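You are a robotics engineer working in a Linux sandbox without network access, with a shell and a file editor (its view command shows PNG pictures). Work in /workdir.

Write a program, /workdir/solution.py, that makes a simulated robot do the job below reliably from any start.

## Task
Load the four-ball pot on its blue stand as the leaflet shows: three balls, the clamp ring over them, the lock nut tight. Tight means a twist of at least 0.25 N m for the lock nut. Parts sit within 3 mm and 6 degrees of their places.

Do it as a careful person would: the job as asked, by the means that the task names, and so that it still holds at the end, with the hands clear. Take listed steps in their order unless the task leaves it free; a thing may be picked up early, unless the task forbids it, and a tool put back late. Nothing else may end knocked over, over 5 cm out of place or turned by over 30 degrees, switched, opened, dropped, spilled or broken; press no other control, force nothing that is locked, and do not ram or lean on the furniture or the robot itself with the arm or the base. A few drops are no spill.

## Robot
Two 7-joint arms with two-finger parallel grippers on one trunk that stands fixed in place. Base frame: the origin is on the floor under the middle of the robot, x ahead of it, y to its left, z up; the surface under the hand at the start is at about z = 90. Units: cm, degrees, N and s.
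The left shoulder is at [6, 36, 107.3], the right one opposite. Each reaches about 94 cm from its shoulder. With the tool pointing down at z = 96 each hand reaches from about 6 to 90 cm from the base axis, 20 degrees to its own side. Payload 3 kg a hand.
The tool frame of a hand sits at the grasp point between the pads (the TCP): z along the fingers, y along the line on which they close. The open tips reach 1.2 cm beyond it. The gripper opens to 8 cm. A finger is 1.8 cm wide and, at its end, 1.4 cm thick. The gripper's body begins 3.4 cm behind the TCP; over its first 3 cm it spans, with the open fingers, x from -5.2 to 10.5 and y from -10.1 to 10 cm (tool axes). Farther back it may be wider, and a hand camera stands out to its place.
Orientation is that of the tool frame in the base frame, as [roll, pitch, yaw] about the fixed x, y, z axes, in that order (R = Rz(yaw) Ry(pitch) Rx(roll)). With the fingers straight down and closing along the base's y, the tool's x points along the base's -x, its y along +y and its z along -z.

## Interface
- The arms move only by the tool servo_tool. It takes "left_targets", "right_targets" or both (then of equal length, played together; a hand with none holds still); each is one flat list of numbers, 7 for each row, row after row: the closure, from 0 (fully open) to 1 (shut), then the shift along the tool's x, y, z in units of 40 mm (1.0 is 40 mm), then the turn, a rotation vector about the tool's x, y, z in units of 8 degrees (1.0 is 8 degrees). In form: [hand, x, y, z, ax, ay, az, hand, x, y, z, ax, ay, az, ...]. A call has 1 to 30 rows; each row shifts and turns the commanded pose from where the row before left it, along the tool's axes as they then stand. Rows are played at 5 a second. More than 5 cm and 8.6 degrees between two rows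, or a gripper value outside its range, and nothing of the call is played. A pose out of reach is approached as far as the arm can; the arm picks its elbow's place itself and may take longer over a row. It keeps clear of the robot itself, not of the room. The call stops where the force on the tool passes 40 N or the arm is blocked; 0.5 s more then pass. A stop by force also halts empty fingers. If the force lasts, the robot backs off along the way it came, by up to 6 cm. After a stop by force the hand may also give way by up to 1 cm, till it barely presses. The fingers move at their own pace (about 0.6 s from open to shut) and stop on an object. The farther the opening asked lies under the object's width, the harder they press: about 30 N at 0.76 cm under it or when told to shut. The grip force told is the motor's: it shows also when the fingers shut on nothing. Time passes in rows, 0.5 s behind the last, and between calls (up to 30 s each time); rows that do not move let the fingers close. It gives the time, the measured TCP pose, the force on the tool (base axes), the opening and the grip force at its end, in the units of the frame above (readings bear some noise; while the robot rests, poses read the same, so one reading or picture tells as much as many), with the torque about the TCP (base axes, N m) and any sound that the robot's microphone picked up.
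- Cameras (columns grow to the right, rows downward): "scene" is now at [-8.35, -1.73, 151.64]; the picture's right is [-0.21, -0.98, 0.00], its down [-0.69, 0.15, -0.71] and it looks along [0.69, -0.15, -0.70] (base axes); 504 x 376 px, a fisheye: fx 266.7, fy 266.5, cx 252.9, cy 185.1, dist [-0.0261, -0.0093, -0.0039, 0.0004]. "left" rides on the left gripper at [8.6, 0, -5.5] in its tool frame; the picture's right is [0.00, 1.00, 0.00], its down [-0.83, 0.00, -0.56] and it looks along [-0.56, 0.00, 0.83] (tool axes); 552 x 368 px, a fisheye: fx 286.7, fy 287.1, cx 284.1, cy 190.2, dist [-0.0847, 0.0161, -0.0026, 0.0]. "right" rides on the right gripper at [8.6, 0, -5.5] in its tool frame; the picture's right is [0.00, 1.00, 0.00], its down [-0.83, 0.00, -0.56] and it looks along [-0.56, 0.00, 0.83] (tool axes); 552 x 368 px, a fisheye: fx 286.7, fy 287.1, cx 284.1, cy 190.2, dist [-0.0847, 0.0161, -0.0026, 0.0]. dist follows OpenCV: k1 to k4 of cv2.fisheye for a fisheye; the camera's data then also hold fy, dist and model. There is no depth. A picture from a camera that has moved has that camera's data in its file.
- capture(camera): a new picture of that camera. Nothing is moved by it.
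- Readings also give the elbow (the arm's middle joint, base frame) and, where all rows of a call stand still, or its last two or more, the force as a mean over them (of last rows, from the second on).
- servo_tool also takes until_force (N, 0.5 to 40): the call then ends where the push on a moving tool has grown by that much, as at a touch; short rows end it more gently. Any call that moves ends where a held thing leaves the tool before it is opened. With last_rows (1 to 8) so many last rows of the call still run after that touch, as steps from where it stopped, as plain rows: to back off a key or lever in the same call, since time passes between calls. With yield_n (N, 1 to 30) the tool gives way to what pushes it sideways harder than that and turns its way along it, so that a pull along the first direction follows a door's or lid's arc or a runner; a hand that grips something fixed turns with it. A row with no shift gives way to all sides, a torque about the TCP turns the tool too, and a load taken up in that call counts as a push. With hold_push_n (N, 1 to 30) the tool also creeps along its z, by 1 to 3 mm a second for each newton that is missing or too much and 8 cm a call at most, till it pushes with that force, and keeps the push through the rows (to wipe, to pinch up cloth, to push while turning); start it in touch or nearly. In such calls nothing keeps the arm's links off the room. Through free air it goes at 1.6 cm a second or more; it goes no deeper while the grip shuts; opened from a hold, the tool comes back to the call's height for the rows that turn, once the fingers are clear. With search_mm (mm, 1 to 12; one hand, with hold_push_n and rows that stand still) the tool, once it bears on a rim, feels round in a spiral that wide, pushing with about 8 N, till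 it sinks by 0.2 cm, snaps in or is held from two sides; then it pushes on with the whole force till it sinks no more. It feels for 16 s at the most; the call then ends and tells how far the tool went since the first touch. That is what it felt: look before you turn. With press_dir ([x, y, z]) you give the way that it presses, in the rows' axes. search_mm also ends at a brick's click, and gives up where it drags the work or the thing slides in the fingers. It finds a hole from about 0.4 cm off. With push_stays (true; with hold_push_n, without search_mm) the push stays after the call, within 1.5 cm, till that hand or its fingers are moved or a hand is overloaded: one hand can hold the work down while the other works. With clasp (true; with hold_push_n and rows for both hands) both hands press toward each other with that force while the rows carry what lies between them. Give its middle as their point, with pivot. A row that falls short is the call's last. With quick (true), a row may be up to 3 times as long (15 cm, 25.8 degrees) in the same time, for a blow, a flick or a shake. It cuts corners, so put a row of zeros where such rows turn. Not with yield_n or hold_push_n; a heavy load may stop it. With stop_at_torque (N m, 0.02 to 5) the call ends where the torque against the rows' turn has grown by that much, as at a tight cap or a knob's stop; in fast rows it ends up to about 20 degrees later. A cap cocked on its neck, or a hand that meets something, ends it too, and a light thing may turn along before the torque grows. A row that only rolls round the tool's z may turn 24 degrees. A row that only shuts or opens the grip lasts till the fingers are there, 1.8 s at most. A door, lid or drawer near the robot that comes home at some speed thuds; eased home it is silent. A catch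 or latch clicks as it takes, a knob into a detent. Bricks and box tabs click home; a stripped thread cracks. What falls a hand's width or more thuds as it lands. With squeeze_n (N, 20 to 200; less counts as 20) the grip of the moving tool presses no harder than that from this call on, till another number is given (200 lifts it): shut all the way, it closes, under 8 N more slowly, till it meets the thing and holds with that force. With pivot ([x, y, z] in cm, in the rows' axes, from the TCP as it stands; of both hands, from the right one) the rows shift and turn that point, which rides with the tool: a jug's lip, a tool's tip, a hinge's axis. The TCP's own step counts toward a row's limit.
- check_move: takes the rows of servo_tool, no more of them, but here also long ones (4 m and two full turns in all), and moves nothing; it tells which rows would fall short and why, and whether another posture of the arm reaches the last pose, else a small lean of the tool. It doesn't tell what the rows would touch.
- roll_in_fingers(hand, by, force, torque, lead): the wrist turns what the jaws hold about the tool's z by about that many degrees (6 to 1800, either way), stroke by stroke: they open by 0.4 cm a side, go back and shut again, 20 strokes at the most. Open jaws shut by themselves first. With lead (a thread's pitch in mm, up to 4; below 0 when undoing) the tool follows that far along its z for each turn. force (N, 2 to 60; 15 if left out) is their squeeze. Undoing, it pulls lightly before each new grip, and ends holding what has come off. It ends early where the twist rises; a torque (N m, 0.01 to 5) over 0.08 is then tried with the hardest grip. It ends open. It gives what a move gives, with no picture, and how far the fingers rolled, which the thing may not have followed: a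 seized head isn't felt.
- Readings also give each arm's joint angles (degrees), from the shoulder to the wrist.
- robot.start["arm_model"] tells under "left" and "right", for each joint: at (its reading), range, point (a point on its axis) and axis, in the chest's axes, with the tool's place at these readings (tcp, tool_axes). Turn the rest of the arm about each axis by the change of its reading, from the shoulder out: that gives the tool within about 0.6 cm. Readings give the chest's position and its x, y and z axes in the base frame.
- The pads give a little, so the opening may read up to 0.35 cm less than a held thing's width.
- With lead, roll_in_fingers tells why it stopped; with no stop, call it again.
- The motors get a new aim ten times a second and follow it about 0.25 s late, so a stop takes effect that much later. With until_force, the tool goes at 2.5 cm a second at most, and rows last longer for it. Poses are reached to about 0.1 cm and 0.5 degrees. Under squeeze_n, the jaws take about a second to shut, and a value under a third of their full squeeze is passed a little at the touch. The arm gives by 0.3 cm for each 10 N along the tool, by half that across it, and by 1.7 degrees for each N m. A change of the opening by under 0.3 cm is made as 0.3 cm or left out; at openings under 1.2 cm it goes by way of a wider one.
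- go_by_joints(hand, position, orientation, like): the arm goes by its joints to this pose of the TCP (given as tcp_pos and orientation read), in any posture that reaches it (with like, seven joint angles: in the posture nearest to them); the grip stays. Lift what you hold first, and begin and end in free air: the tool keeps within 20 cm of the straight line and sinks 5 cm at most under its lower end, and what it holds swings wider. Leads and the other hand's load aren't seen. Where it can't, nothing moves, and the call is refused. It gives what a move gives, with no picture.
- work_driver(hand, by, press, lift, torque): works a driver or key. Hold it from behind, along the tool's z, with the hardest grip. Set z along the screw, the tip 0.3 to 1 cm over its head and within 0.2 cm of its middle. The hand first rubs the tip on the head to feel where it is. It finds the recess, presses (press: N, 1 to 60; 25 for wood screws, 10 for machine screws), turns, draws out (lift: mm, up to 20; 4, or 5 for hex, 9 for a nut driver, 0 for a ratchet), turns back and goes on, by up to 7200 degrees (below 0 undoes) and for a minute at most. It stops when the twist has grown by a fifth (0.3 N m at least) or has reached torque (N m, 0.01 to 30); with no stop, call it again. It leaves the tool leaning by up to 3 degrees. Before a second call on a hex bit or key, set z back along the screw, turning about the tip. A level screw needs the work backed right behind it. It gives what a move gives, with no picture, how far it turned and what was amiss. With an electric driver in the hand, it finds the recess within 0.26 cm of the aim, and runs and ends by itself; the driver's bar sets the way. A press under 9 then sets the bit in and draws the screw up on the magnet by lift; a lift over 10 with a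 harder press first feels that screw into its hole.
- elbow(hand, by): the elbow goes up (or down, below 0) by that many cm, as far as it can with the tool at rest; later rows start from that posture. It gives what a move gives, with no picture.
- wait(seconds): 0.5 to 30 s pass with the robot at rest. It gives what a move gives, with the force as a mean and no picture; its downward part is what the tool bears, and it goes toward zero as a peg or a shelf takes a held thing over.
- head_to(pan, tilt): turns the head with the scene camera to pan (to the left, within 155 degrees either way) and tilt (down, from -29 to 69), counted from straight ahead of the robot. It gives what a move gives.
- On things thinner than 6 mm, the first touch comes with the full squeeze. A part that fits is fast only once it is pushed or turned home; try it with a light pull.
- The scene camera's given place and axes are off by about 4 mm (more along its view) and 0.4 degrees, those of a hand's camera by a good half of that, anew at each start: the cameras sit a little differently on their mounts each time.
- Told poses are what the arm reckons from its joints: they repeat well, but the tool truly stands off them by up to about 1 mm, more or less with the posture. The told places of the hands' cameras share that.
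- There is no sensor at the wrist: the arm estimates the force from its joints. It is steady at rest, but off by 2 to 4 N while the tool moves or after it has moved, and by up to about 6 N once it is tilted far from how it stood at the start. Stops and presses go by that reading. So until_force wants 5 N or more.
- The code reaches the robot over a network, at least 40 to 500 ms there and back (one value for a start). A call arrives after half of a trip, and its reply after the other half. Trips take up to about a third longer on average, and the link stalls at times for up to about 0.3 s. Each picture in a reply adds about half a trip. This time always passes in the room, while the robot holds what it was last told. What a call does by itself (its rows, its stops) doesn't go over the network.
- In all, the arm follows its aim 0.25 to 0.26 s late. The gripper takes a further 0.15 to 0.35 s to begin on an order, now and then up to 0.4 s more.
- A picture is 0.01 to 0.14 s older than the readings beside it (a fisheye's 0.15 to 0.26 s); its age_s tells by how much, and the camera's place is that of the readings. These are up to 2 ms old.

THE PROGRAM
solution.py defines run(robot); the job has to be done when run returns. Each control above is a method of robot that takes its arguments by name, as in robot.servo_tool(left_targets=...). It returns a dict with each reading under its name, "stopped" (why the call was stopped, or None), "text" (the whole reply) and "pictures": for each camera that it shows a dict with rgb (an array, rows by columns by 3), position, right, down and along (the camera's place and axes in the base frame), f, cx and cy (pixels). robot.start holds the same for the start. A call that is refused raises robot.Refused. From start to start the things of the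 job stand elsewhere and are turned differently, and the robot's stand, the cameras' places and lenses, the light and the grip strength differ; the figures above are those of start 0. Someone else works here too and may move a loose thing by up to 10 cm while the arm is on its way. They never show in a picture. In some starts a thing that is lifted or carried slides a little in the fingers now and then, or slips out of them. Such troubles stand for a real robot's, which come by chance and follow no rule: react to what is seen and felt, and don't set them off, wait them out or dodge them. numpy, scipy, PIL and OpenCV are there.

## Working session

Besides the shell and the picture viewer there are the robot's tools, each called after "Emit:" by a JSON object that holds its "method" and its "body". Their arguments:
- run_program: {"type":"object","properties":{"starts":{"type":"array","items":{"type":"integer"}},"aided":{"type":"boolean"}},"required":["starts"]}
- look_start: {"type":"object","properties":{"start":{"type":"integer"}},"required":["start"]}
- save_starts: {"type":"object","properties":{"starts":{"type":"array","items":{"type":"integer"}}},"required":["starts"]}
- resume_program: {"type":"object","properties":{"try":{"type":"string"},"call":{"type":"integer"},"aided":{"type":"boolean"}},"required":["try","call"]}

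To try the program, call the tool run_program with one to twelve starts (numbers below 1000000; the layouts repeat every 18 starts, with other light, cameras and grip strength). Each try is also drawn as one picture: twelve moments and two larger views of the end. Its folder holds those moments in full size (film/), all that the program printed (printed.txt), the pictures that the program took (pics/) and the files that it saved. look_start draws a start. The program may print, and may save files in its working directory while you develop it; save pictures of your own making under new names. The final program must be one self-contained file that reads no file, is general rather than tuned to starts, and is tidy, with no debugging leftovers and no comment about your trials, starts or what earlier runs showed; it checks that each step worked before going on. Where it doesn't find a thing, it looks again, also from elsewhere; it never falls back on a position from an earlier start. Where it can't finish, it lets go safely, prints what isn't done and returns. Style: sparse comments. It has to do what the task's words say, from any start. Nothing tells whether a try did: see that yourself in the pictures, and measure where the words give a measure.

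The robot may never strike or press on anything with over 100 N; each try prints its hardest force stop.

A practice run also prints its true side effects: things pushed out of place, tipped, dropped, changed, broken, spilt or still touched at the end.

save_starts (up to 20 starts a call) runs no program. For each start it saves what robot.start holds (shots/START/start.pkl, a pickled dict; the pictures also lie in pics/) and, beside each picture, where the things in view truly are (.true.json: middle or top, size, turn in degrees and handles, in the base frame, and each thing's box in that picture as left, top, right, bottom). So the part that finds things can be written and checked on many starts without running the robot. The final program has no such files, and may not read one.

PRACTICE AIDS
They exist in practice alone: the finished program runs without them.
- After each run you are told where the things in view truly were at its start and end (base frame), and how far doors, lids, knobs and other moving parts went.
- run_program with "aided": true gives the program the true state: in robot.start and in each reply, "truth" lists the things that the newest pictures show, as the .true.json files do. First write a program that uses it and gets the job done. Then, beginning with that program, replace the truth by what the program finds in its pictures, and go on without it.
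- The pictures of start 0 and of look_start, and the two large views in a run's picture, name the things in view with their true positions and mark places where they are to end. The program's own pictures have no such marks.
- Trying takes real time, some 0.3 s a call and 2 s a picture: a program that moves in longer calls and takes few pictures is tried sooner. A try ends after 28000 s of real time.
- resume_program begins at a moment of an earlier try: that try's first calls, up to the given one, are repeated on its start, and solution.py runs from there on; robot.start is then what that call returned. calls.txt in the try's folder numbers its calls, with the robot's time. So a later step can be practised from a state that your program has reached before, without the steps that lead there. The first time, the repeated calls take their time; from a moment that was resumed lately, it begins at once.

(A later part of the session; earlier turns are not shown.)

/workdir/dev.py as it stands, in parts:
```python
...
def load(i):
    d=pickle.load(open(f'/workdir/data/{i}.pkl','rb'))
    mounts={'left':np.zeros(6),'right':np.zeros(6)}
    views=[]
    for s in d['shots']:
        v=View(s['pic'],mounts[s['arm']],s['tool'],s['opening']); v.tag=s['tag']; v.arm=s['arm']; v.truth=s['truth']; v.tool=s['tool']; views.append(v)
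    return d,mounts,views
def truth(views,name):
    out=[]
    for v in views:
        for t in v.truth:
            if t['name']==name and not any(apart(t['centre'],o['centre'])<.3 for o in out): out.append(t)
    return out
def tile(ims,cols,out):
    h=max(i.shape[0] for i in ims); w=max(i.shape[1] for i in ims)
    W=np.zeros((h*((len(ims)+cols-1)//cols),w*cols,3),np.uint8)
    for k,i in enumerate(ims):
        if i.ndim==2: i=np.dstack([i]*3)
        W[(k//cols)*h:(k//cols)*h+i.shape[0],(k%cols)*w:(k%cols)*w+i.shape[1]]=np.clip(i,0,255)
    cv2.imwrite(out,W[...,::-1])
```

View /workdir/v/a.png

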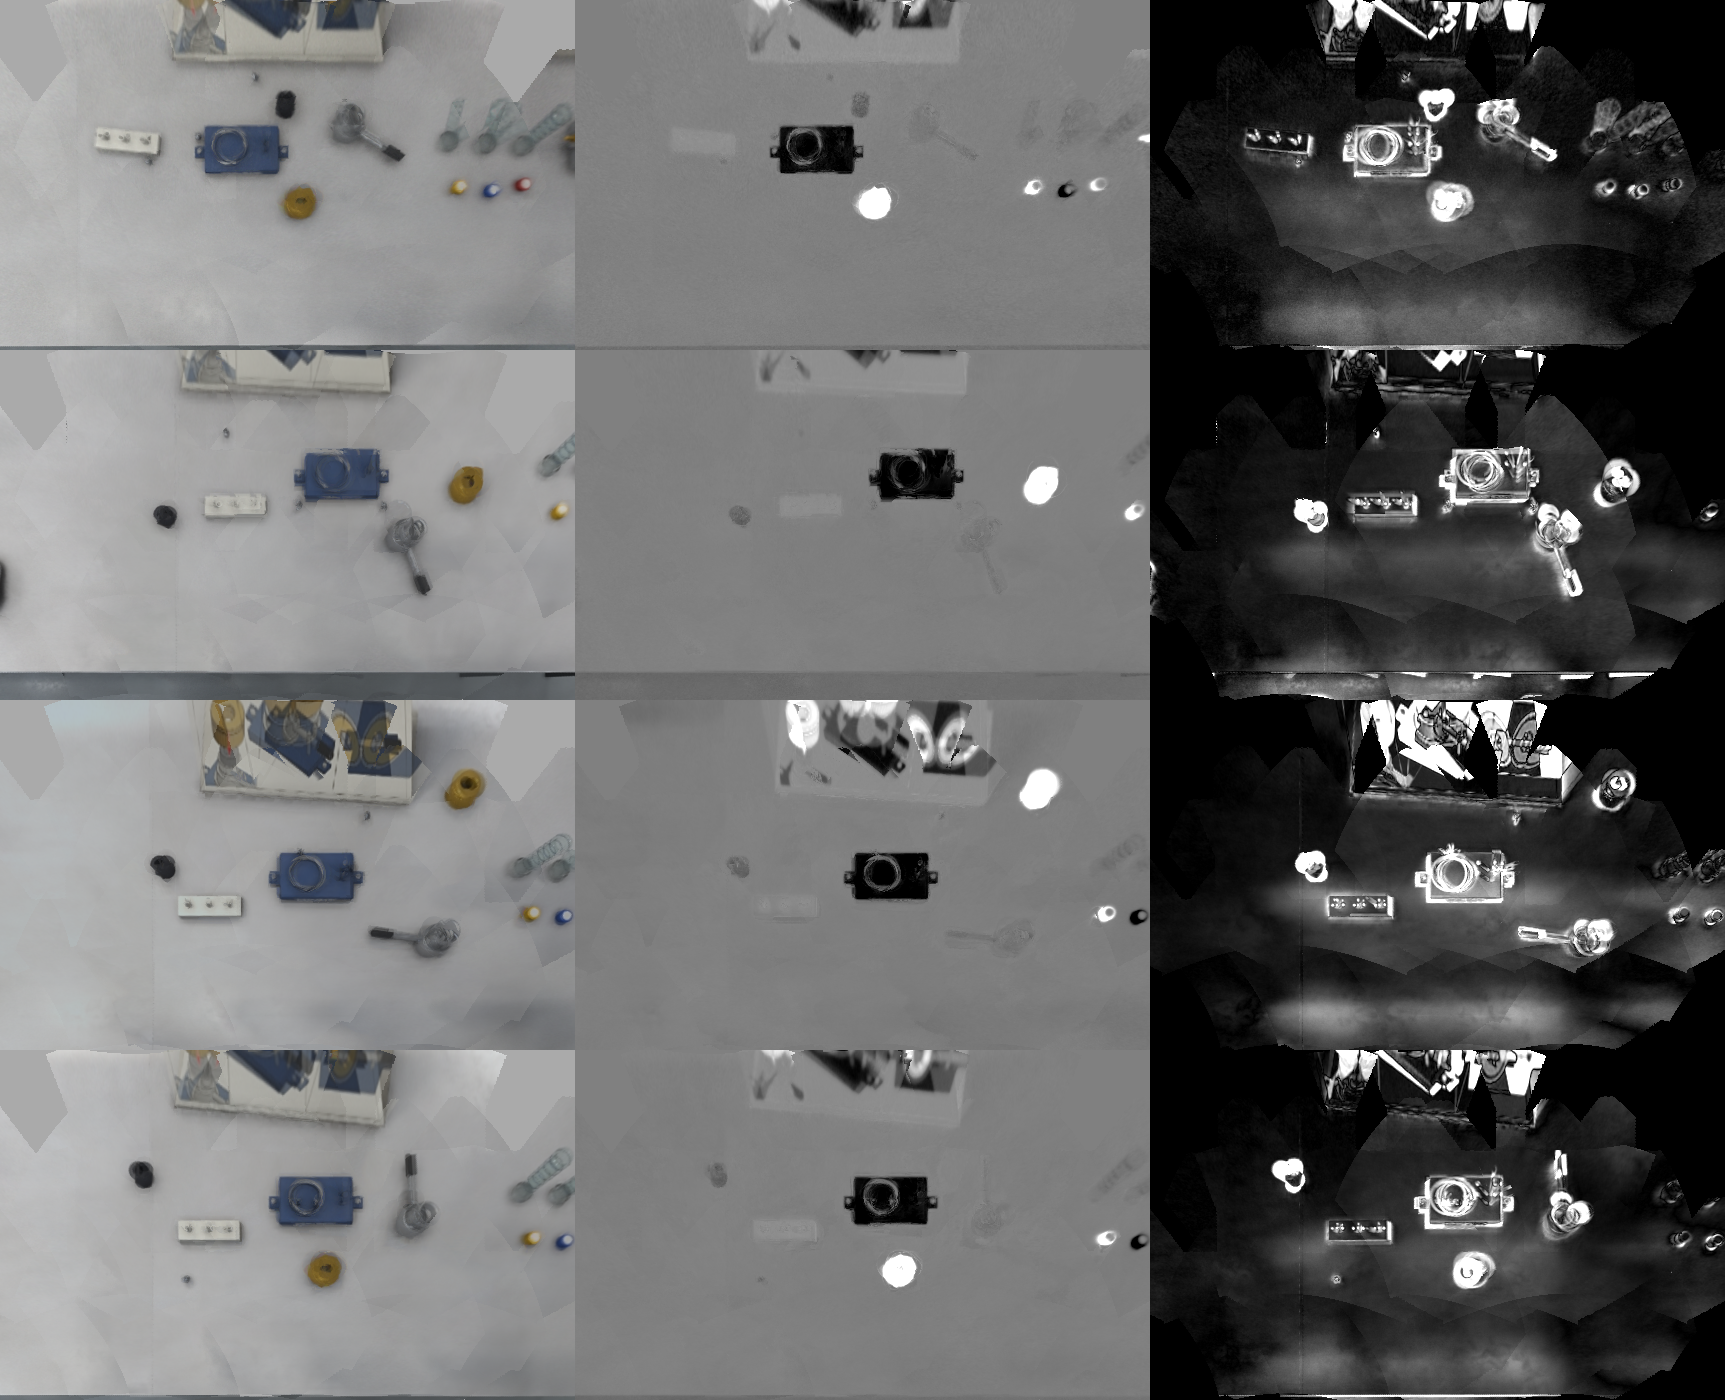

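```bash
cd /workdir; ls; ls src data runs; cat src/a_head.py src/b_view.py src/d_arm.py; cat dev.py
```

```text
ba0.py
ba1.py
ba2.py
ba3.py
cam.py
data
dev.py
lib.py
mont.py
pics
runs
shots
solution.py
src
start0
t1.py
v
data:
0.pkl
1.pkl
10.pkl
11.pkl
12.pkl
13.pkl
14.pkl
15.pkl
16.pkl
17.pkl
2.pkl
3.pkl
4.pkl
5.pkl
6.pkl
7.pkl
8.pkl
9.pkl

runs:
002_start7
003_start0
004_start0
005_start0
006_start0
007_start0
008_start4
008_start6
009_start4
009_start6
010_start0
010_start1
010_start2
010_start3
010_start5
010_start7
010_start8
010_start9
011_start10
011_start11
011_start12
011_start13
011_start14
011_start15
011_start16
011_start17

src:
a_head.py
b_view.py
collect_main.py
d_arm.py
explore_base.py
"""Loads the four-ball pot on its stand: pot, three balls, clamp ring, lock nut.

Lengths are in cm and angles in degrees. Parts are found by colour and measured by fitting
their edges to the pictures of the hand cameras, which are calibrated on the stand.
"""
import cv2
import numpy as np
from scipy import ndimage
from scipy.optimize import least_squares
from scipy.spatial.transform import Rotation

TABLE = 90.0
BALL = 0.635                            # radius
PLATE = 1.2                             # height of the stand's plate
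TIP = 1.2                               # the finger tips' reach beyond the TCP
CAMERA = np.array([8.6, 0.0, -5.5])     # in the tool frame
SIGHT = np.array([-0.562, 0.0, 0.827])
UP = np.array([0.0, 0.0, 1.0])


class Trouble(Exception):
    """A step can't be finished."""


def rot(vector):
    return Rotation.from_rotvec(vector, degrees=True).as_matrix()


def spin(yaw):
    return rot([0.0, 0.0, yaw])


def heading(angle):
    return np.array([np.cos(np.radians(angle)), np.sin(np.radians(angle))])


def bearing(v):
    return np.degrees(np.arctan2(v[1], v[0]))


def wrap(angle):
    return (angle + 180.0) % 360.0 - 180.0


def apart(a, b):
    return float(np.hypot(a[0] - b[0], a[1] - b[1]))


def at(xy, z):
    return np.array([xy[0], xy[1], z], float)


def unit(v):
    return v / (np.linalg.norm(v, axis=-1, keepdims=True) + 1e-12)


# ---------------------------------------------------------------- pictures

def sample(image, uv):
    """Bilinear values of an image at pixel positions of any shape."""
    flat = np.asarray(uv, np.float32).reshape(-1, 2)
    padded = np.pad(flat, ((0, -len(flat) % 1024), (0, 0))).reshape(-1, 1024, 2)
    out = cv2.remap(image, padded, None, cv2.INTER_LINEAR, borderMode=cv2.BORDER_REPLICATE)
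    return out.reshape(-1, *image.shape[2:])[:len(flat)].reshape(uv.shape[:-1] + image.shape[2:])


def box(lo, hi, counts=(2, 2, 2)):
    axes = [np.linspace(a, b, n) for a, b, n in zip(lo, hi, counts)]
    return np.stack(np.meshgrid(*axes, indexing='ij'), -1).reshape(-1, 3)


class View:
    """A fisheye picture. `mount` is the camera's calibration (shift, turn), shared by its pictures."""

    def __init__(self, picture, mount=None, tool=None, opening=0.0):
        self.mount = np.zeros(6) if mount is None else mount
        self.told_place = np.array(picture['position'], float)
        u, _, vt = np.linalg.svd(np.array([picture[k] for k in ('right', 'down', 'along')], float).T)
        self.told_axes = u @ vt
        self.f = np.array([picture['f'], picture.get('fy', picture['f'])])
        self.centre = np.array([picture['cx'], picture['cy']])
        self.dist = np.array(picture['dist'], float)
        self.rgb = np.ascontiguousarray(picture['rgb'][..., :3])
        self.valid = self.free_pixels(tool, opening)
        colour = self.rgb.astype(np.float32) + 8
        self.log = np.log(colour / self.bench_colour(colour))
        self.grey = self.log.mean(2)
        smooth = cv2.GaussianBlur(self.log, (0, 0), 0.8)
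        self.blue = smooth[..., 2] - smooth[..., 0]
        self.gold = (smooth[..., 0] + smooth[..., 1]) / 2 - smooth[..., 2]

    @property
    def place(self):
        return self.told_place + self.told_axes @ self.mount[:3]

    @property
    def axes(self):
        return self.told_axes @ rot(self.mount[3:])

    def bend(self, angle):
        return angle * (1 + angle ** 2 * np.polyval(self.dist[::-1], angle ** 2))

    def project(self, points):
        q = (np.asarray(points, float) - self.place) @ self.axes
        r = np.hypot(q[..., 0], q[..., 1]) + 1e-12
        angle = np.minimum(np.arctan2(r, q[..., 2]), 1.5)
        return q[..., :2] * (self.bend(angle) / r)[..., None] * self.f + self.centre

    def ray(self, uv):
        m = (np.asarray(uv, float) - self.centre) / self.f
        d = np.hypot(m[..., 0], m[..., 1]) + 1e-12
        angles = np.linspace(0, 1.5, 400)
        angle = np.interp(d, self.bend(angles), angles)
        q = np.concatenate([m * (np.sin(angle) / d)[..., None], np.cos(angle)[..., None]], -1)
        return q @ self.axes.T

    def on_level(self, uv, z):
        ray = self.ray(uv)
        return self.place + ray * ((z - self.place[2]) / np.minimum(ray[..., 2], -1e-3))[..., None]

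    def sees(self, uv):
        h, w = self.valid.shape
        u, v = np.round(uv[..., 0]).astype(int), np.round(uv[..., 1]).astype(int)
        return self.valid[np.clip(v, 0, h - 1), np.clip(u, 0, w - 1)]

    def free_pixels(self, tool, opening):
        """Pixels inside the lens's circle that the camera's own hand doesn't cover."""
        dark = cv2.blur(self.rgb.max(2), (5, 5)) < 12
        labels, _ = ndimage.label(dark)
        corners = labels[[0, 0, -1, -1], [0, -1, 0, -1]]
        hidden = cv2.dilate(np.isin(labels, corners[corners > 0]).astype(np.uint8), np.ones((13, 13), np.uint8))
        if tool is not None:
            half = opening / 2
            blocks = [((-3.0, -10.5, -6.0), (3.4, -3.0, -3.3)), ((-3.0, -4.0, -6.0), (3.4, 4.0, -3.3)),
                      ((-3.0, 3.0, -6.0), (3.4, 10.5, -3.3))]
            for side in (-1, 1):
                blocks.append(((-1.15, side * (half - 0.1), -1.2), (1.15, side * (half + 1.75), 1.5)))
                blocks.append(((-1.3, side * (half + 0.6), -3.6), (1.3, side * (half + 3.0), -0.6)))
            for lo, hi in blocks:
                uv = self.project(tool[0] + box(lo, hi, (2, 5, 2)) @ tool[1].T)
                cv2.fillConvexPoly(hidden, cv2.convexHull(uv.round().astype(np.int32)), 1)
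        hidden[:2] = hidden[-2:] = hidden[:, :2] = hidden[:, -2:] = 1
        return hidden == 0

    def bench_colour(self, colour):
        uv = np.stack(np.meshgrid(np.arange(0, colour.shape[1], 4), np.arange(0, colour.shape[0], 4)), -1)
        spot = self.on_level(uv, TABLE)
        bench = self.sees(uv) & (abs(spot[..., 0] - 57) < 22) & (abs(spot[..., 1]) < 48)
        values = colour[::4, ::4][bench if bench.sum() > 200 else self.sees(uv)]
        level = values.mean(1)
        return np.median(values[level >= np.percentile(level, 35)], axis=0)


# ---------------------------------------------------------------- arms

class Pose:
    """A tool pose. At yaw 0 the camera is on the robot's side; `lean` tips the tool about level axes."""

    def __init__(self, p, yaw, lean=(0.0, 0.0)):
        self.p, self.yaw, self.lean = np.array(p, float), float(yaw), np.array(lean, float)
        self.R = rot([*self.lean, 0.0]) @ spin(self.yaw) @ np.diag([-1.0, 1.0, -1.0])

    def moved(self, shift):
        return Pose(self.p + shift, self.yaw, self.lean)

    def at_height(self, z):
        return Pose(at(self.p, z), self.yaw, self.lean)

    def toward(self, other, part):
        return Pose(self.p + (other.p - self.p) * part, self.yaw + (other.yaw - self.yaw) * part,
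                    self.lean + (other.lean - self.lean) * part)


def lean_toward(direction, angle):
    """The lean that points the fingers `angle` degrees toward a level direction."""
    return heading(direction - 90.0) * angle


def pose_of(p, R, near_yaw):
    axis = np.cross(-UP, R[:, 2])
    lean = unit(axis) * np.degrees(np.arctan2(np.linalg.norm(axis), -R[2, 2]))
    yaw = bearing(-(rot(-lean) @ R)[:, 0])
    return Pose(p, near_yaw + wrap(yaw - near_yaw), lean[:2])


def viewpoint(target, distance, yaw, slope):
    """The pose whose camera looks at a point, `slope` degrees off the vertical."""
    pose = Pose(target, yaw, lean_toward(yaw, slope - 34.0))
    return pose.moved(-pose.R @ (CAMERA + SIGHT * distance))


class Arm:
    def __init__(self, robot, name):
        self.robot, self.name = robot, name
        self.side = 1 if name == 'left' else -1
        model = robot.start['arm_model'][name]
        self.shoulder = np.array(robot.start['chest position']) + model['point'][0]
        self.mount = np.zeros(6)
        self.pose = Pose([0, 0, 0], 0.0)
        self.read(robot.start)
        self.closure = 0.0

    def read(self, reply, near_yaw=None):
        R = Rotation.from_euler('xyz', reply[self.name + '_orientation'], degrees=True).as_matrix()
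        self.pose = pose_of(reply[self.name + '_tcp_pos'], R, self.pose.yaw if near_yaw is None else near_yaw)
        self.opening = reply[self.name + '_opening']
        self.force = np.array(reply[self.name + '_wrist_force'])
        self.moment = np.array(reply[self.name + '_moment'])
        return reply

    def view_of(self, reply):
        return View(reply['pictures'][self.name], self.mount, (self.pose.p, self.pose.R), self.opening)

    def capture(self):
        return self.view_of(self.robot.capture(camera=self.name))

    def strain(self, pose):
        """How near a pose lies to the limits of the arm's reach and wrist; over 1 is beyond them."""
        flange = pose.p - 21.0 * pose.R[:, 2] - self.shoulder
        outward = unit(flange - pose.R[:, 2] * (flange @ pose.R[:, 2]))
        length = np.linalg.norm(flange - 8.8 * outward)
        twist = self.side * (pose.yaw - bearing(flange))
        return max((length - 62.0) / 8.3, (38.0 - length) / 8.0, (abs(twist + 42.0) - 90.0) / 57.0)

    def play(self, rows, **options):
        flat = [float(v) for row in rows for v in row]
        return self.robot.servo_tool(**{self.name + '_targets': flat}, **options)

    def move(self, goal, step=3.0, turn=7.0, **options):
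        """Goes straight to a pose; returns why the robot stopped short, if it did."""
        while True:
            start = self.pose
            angle = abs(goal.yaw - start.yaw) + np.linalg.norm(goal.lean - start.lean)
            count = int(np.ceil(max(np.linalg.norm(goal.p - start.p) / step, angle / turn, 1)))
            path = [start.toward(goal, i / count) for i in range(min(count, 30) + 1)]
            rows = [[self.closure, *(a.R.T @ (b.p - a.p) / 4.0),
                     *(Rotation.from_matrix(a.R.T @ b.R).as_rotvec(degrees=True) / 8.0)]
                    for a, b in zip(path, path[1:])]
            stopped = self.read(self.play(rows, **options), (start.yaw + path[-1].yaw) / 2)['stopped']
            if stopped or count <= 30:
                return stopped
            if np.linalg.norm(self.pose.p - path[-1].p) > 2.0:
                return 'out of reach'

    def open_to(self, width, **options):
        self.closure = float(np.clip(1 - width / 8.0, 0, 1))
        return self.read(self.play([[self.closure, 0, 0, 0, 0, 0, 0]] * 2, **options))['stopped']


import pickle, glob, os, sys, time
_src=''.join(open(f).read() for f in sorted(glob.glob('/workdir/src/[a-z]_*.py')))
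open('/workdir/lib.py','w').write(_src)
sys.path.insert(0,'/workdir')
from lib import *
def load(i):
    d=pickle.load(open(f'/workdir/data/{i}.pkl','rb'))
    mounts={'left':np.zeros(6),'right':np.zeros(6)}
    views=[]
    for s in d['shots']:
        v=View(s['pic'],mounts[s['arm']],s['tool'],s['opening']); v.tag=s['tag']; v.arm=s['arm']; v.truth=s['truth']; v.tool=s['tool']; views.append(v)
    return d,mounts,views
def truth(views,name):
    out=[]
    for v in views:
        for t in v.truth:
            if t['name']==name and not any(apart(t['centre'],o['centre'])<.3 for o in out): out.append(t)
    return out
def tile(ims,cols,out):
    h=max(i.shape[0] for i in ims); w=max(i.shape[1] for i in ims)
    W=np.zeros((h*((len(ims)+cols-1)//cols),w*cols,3),np.uint8)
    for k,i in enumerate(ims):
        if i.ndim==2: i=np.dstack([i]*3)
        W[(k//cols)*h:(k//cols)*h+i.shape[0],(k%cols)*w:(k%cols)*w+i.shape[1]]=np.clip(i,0,255)
    cv2.imwrite(out,W[...,::-1])
```

```bash
cd /workdir; cat src/collect_main.py; cat t1.py; ls v; cat ba*.py | head -200
```

```text
import pickle
def run(robot):
    arms={n:Arm(robot,n) for n in ('left','right')}
    data={'start':robot.start,'shots':[]}
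    truth={}
    def snap(a,tag):
        o=robot.capture(camera=a.name)
        data['shots'].append(dict(tag=tag,arm=a.name,pic=o['pictures'][a.name],tool=(a.pose.p,a.pose.R),opening=a.opening,truth=o.get('truth')))
        for t in o['truth']:
            for k in list(truth):
                if k[0]==t['name'] and (apart(k[1],t['centre'])<.5 or t['name']!='test ball'): del truth[k]
            truth[t['name'],tuple(t['centre'])]=t
        return a.view_of(o)
    def go(a,pose,tag):
        s=a.move(pose,step=4.5,turn=8)
        err=np.linalg.norm(a.pose.p-pose.p)
        if s or err>.5: print(tag,a.name,pose.p.round(1),round(pose.yaw),pose.lean.round(),'strain %.2f err %.2f'%(a.strain(pose),err),s or '')
    def park(a):
        a.move(a.pose.at_height(max(a.pose.p[2],110)),step=4.5); a.move(Pose([38,a.side*44,118],0),step=4.5,turn=8)
    park(arms['right'])
    views=[]
    for a in arms.values():
        for x,y in ((42,28),(62,28),(62,6),(42,6)):
            go(a,Pose([x,y*a.side,110],0),'survey'); views.append(snap(a,'survey'))
        park(a)
    xs,ys=np.meshgrid(np.arange(40,84,.25),np.arange(-40,40,.25),indexing='ij')
    P=np.stack([xs,ys,xs*0+91.2],-1); s=0; n=0
    for v in views:
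        uv=v.project(P); ok=v.sees(uv); s=s+ok*(sample(v.blue,uv)>.35); n=n+ok
    m=cv2.morphologyEx((s>.7*np.maximum(n,1)).astype(np.uint8),cv2.MORPH_CLOSE,np.ones((7,7),np.uint8))
    l,k=ndimage.label(m); j=1+np.argmax(ndimage.sum(m,l,range(1,k+1)))
    c=P[l==j].mean(0); print('stand',c)
    for a in arms.values():
        az=bearing(c-a.shoulder)
        for yaw,slope in ((az,15),(az+65,34),(az,52),(az-65,34)):
            d=18
            pose=viewpoint(c,d,yaw,slope)
            while a.strain(pose)>.9: pose=pose.moved(-at(heading(az),0))
            go(a,pose,'cal'); snap(a,'cal')
        for (name,cen),t in list(truth.items()):
            if name not in ('ball pot','test ball','clamp ring','lock nut'): continue
            p=np.array(cen)
            if name=='ball pot': p[:2]-=4.85*heading(t['yaw'])
            if (p[1]>c[1]+2)!=(a.side>0): continue
            az=bearing(p-a.shoulder)
            a.move(a.pose.at_height(max(a.pose.p[2],102)),step=4.5)
            pose=viewpoint(p,21,np.random.uniform(-15,15),28)
            while a.strain(pose)>.9: pose=pose.moved(-at(heading(az),0))
            if p[0]>74: pose=pose.moved([-4,0,0])
            go(a,pose,name); snap(a,'over '+name)
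            pose=Pose(at(p,97),np.random.uniform(-70,70) if p[0]<68 else 0)
            if p[0]>74: pose=pose.moved([74-p[0],0,0])
            while a.strain(pose)>.9: pose=pose.moved(-at(heading(az),0))
            a.closure=.6 if name=='test ball' else 0
            go(a,pose,name); snap(a,'hover '+name); a.closure=0
        park(a)
    pickle.dump(data,open('data.pkl','wb'))
from dev import *
xs,ys=np.meshgrid(np.arange(100,30,-.2),np.arange(55,-60,-.2),indexing='ij')
ims=[]
for i in (4,6,9,13):
    d,m,V=load(i)
    P=np.stack([xs,ys,xs*0+90.6],-1)
    L=[];G=[];B=[]
    for v in V:
        if v.tag!='survey': continue
        uv=v.project(P); ok=v.sees(uv)&(np.linalg.norm(P-v.place,axis=-1)<55)
        L.append(np.where(ok[...,None],sample(v.log,uv),np.nan))
    L=np.array(L); M=np.nan_to_num(np.nanmedian(L,0))
    ims.append(np.exp(M)*170)
    ims.append(np.dstack([128+300*((M[...,0]+M[...,1])/2-M[...,2])]*3))
    ims.append(np.dstack([np.nan_to_num(np.nanstd(L.mean(-1),0))*800]*3))
tile(ims,3,'v/a.png')
a.png
b.png
c.png
l0.png
l1.png
l2.png
sc0.png
sc1.png
from cam import *
import glob,copy
from scipy.optimize import least_squares
from scipy.ndimage import map_coordinates
from scipy.spatial.transform import Rotation as Rot
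fs=sorted(glob.glob('runs/004_start0/pics/*_right.png'))[1:]
V=[load(f) for f in fs]
def corr(v,d):
    w=copy.copy(v); w.c=v.c+v.R@d[:3]; w.R=v.R@Rot.from_rotvec(d[3:6]/57.3).as_matrix(); return w
def px(k,u,w):
    v=V[k]; c=v.project([64,-7,91]).round()
    return v,np.array([(u-(k%3)*600+.5)/2-.5-150+c[0],(w-(k//3)*480+.5)/2-.5-120+c[1]])
if __name__=='__main__':
    print('pinA',tri([px(0,121,249),px(1,693,290),px(2,1305,314),px(5,1418,883),px(6,126,1110),px(7,913,1029),px(8,1369,1072)]))
    print('pinB',tri([px(0,125,307),px(1,708,338),px(2,1323,340),px(5,1467,909),px(6,86,1160),px(7,826,1031),px(8,1328,1116)]))
    print('screw+',tri([px(0,497,257),px(1,1124,251),px(3,475,530),px(5,1631,557),px(6,425,1316),px(7,886,1344),px(8,1619,1339)]))
    print('screw-',tri([px(0,60,259),px(1,631,251),px(5,1407,928),px(6,43,1007),px(8,1305,1028)]))
    print('c++',tri([px(0,462,373),px(1,1070,358),px(3,562,651),px(5,1716,654),px(6,318,1367),px(7,766,1330),px(8,1516,1396)]))
    print('c+-',tri([px(0,96,373),px(1,688,355),px(3,318,916),px(5,1517,958),px(6,1,1140),px(8,1249,1139)]))
    print('c-+',tri([px(0,474,141),px(1,1118,137),px(4,719,588),px(5,1508,521),px(6,508,1238),px(7,1006,1329),px(8,1686,1243)]))
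    print('c--',tri([px(0,79,144),px(1,628,140),px(3,117,838),px(4,898,904),px(5,1322,857),px(8,1409,962)]))
from ba0 import *
pts={'pinA':[(0,121,249),(1,693,290),(2,1305,314),(5,1418,883),(6,126,1110),(7,913,1029),(8,1369,1072)],
'pinB':[(0,125,307),(1,708,338),(2,1323,340),(5,1467,909),(6,86,1160),(7,826,1031),(8,1328,1116)],
'screw+':[(0,497,257),(1,1124,251),(3,475,530),(5,1631,557),(6,425,1316),(7,886,1344),(8,1619,1339)],
'screw-':[(0,60,259),(1,631,251),(5,1407,928),(6,43,1007),(8,1305,1028)],
'c++':[(0,462,373),(1,1070,358),(3,562,651),(5,1716,654),(6,318,1367),(7,766,1330),(8,1516,1396)],
'c+-':[(0,96,373),(1,688,355),(3,318,916),(5,1517,958),(6,1,1140),(8,1249,1139)],
'c-+':[(0,474,141),(1,1118,137),(4,719,588),(5,1508,521),(6,508,1238),(7,1006,1329),(8,1686,1243)],
'c--':[(0,79,144),(1,628,140),(3,117,838),(4,898,904),(5,1322,857),(8,1409,962)]}
obs=[[px(*o) for o in l] for l in pts.values()]
X0=np.array([tri(o)[0] for o in obs])
for nf in (0,1):
  def res(p):
    r=[]
    for i,o in enumerate(obs):
        for v,uv in o:
            w=corr(v,p[:6]); w.f=w.f*(1+nf*p[6]/100)
            r.append(w.project(p[7+3*i:10+3*i])-uv)
    return np.concatenate(r+[p[:7]*.1])
  s=least_squares(res,np.r_[np.zeros(7),X0.ravel()],loss='soft_l1')
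  print(s.x[:7].round(3),np.std(s.fun))
  for k,x in zip(pts,s.x[7:].reshape(-1,3)): print(k,x.round(2))
from ba0 import *
from scipy.optimize import minimize
d=np.array([-0.359,0.17,-0.415,-0.09,0.199,0.062])
A=np.linspace(0,2*np.pi,90,endpoint=False); U=np.c_[np.cos(A),np.sin(A),0*A]
def samp(img,uv):
    uv=uv.astype(np.float32); sh=uv.shape[:-1]
    return np.stack([map_coordinates(img[...,c],[uv[...,1],uv[...,0]],order=1) for c in range(img.shape[2])],-1)
def score(views,c,r,z):
    s=0
    for v in views:
        P=np.array([c[0],c[1],z])+r*U
        a=v.project(P); t=v.project(P+np.cross([0,0,1],U)*.01)-a; t/=np.linalg.norm(t,axis=1)[:,None]
        n=np.c_[t[:,1],-t[:,0]]
        g=samp(v.lg,a+.5*n)-samp(v.lg,a-.5*n)
        s+=np.mean(np.minimum(np.linalg.norm(g,axis=1),.35))
    return s/len(views)
def prep(vs,d):
    out=[]
    for v in vs:
        w=corr(v,d); w.lg=np.log(v.rgb.astype(np.float32)+10); out.append(w)
    return out
def rzmap(views,c,R,Z,name):
    rs=np.arange(R[0],R[1],.025); zs=np.arange(Z[0],Z[1],.05)
    M=np.array([[score(views,c,r,z) for r in rs] for z in zs])
    from scipy.ndimage import maximum_filter
    pk=np.argwhere((M==maximum_filter(M,5)))
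    print(name,sorted([(round(float(M[i,j]),3),round(float(rs[j]),3),round(float(zs[i]),2)) for i,j in pk],reverse=True)[:12])
    im=cv2.resize((M[::-1]/M.max()*255).astype(np.uint8),None,fx=4,fy=8,interpolation=cv2.INTER_CUBIC)
    return cv2.applyColorMap(im,cv2.COLORMAP_TURBO)
if __name__=='__main__':
    S=prep(V[:9],d);N=prep(V[9:18],d);P=prep(V[18:27],d)
    def opt(vs,x0):
        o=minimize(lambda p:-score(vs,p[:2],p[2],p[3]),x0,method='Nelder-Mead',options=dict(initial_simplex=np.r_[[x0],x0+np.eye(4)*.1])); print(o.x.round(3),o.fun); return o.x
    a=opt(S,np.array([65,-5.3,3.55,91.6])); b=opt(N,np.array([50.7,-8,2.6,92.1])); c=opt(P,np.array([49.7,-26.4,1.85,93.6]))
    ims=[rzmap(S,a,(.5,4),(89.6,94),'seat'),rzmap(N,b,(.5,4),(89.6,94),'nut'),rzmap(P,c,(.5,4),(89.6,94),'pot')]
    cv2.imwrite('v/a.png',np.hstack(ims))
from ba2 import *
S=prep(V[:9],d)
im=S[0].ortho(57,73,-19,3,91.65,.02)
for x in range(57,74): cv2.line(im,(0,int((73-x)/.02)),(20,int((73-x)/.02)),(255,0,0)); cv2.putText(im,str(x),(22,int((73-x)/.02)+5),0,.5,(255,0,0))
for y in range(-19,4): cv2.line(im,(int((3-y)/.02),0),(int((3-y)/.02),20),(255,0,0)); cv2.putText(im,str(y),(int((3-y)/.02)-10,35),0,.5,(255,0,0))
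cv2.imwrite('v/a.png',im[...,::-1])
best=max((score(S,(x,y),r,91.65),x,y,r) for x in np.arange(64.8,65.2,.1) for y in np.arange(-6.5,-4.5,.1) for r in (3.4,3.5,3.6,3.7))
print(best)
x0=np.array([best[1],best[2],best[3],91.65])
o=minimize(lambda p:-score(S,p[:2],p[2],p[3]),x0,method='Nelder-Mead',options=dict(initial_simplex=np.r_[[x0],x0+np.eye(4)*.1])); print(o.x)
rzmap(S,o.x,(2.5,4),(90.8,92.4),'seat')
fl=sorted(glob.glob('runs/004_start0/pics/*_left.png'))[1:]
VL=[load(f) for f in fl]
for v in VL: v.lg=np.log(v.rgb.astype(np.float32)+10)
def crops(vs,P,half,out,sc=3):
    ims=[]
    for v in vs:
        u=v.project(P).round().astype(int)
        im=cv2.copyMakeBorder(v.rgb,200,200,200,200,0)[u[1]+200-half[1]:u[1]+200+half[1],u[0]+200-half[0]:u[0]+200+half[0]]
        im=cv2.resize(im,None,fx=sc,fy=sc,interpolation=cv2.INTER_CUBIC); ims.append(im)
    cv2.imwrite(out,np.vstack([np.hstack(ims[i:i+3]) for i in range(0,len(ims),3)])[...,::-1])
crops(VL[9:],[59,13,91],(150,120),'v/b.png',2)
```

```bash
cd /workdir; cat > t2.py <<'E'
from dev import *
i=int(sys.argv[1]); d,m,V=load(i)
print([(k,v.tag,v.arm[0]) for k,v in enumerate(V)])
sel=eval(sys.argv[2])
tile([V[k].rgb for k in sel],3,'v/a.png')
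for t in V[0].truth[:3]: print(t)
E
python3 t2.py 13 "[1,2,3,4,5,6,7,8,9,10,11,12]"
```

```text
[(0, 'survey', 'l'), (1, 'survey', 'l'), (2, 'survey', 'l'), (3, 'survey', 'l'), (4, 'survey', 'r'), (5, 'survey', 'r'), (6, 'survey', 'r'), (7, 'survey', 'r'), (8, 'cal', 'l'), (9, 'cal', 'l'), (10, 'cal', 'l'), (11, 'cal', 'l'), (12, 'over test ball', 'l'), (13, 'hover test ball', 'l'), (14, 'over test ball', 'l'), (15, 'hover test ball', 'l'), (16, 'over clamp ring', 'l'), (17, 'hover clamp ring', 'l'), (18, 'cal', 'r'), (19, 'cal', 'r'), (20, 'cal', 'r'), (21, 'cal', 'r'), (22, 'over ball pot', 'r'), (23, 'hover ball pot', 'r'), (24, 'over test ball', 'r'), (25, 'hover test ball', 'r'), (26, 'over lock nut', 'r'), (27, 'hover lock nut', 'r')]
{'name': 'ball pot', 'centre': [70.7, -27.2, 91.8], 'size': [15.3, 5.6, 3.6], 'yaw': 3.0, 'tilt': 0, 'foot_top_z': [90.0, 93.6]}
{'name': 'test ball', 'centre': [54.4, 17.6, 90.6], 'size': [1.3, 1.3, 1.3], 'yaw': -49.0, 'tilt': 0, 'foot_top_z': [90.0, 91.3]}
{'name': 'test ball', 'centre': [69.0, -4.4, 91.8], 'size': [1.3, 1.3, 1.3], 'yaw': 171.0, 'tilt': 0, 'foot_top_z': [91.2, 92.5]}
```

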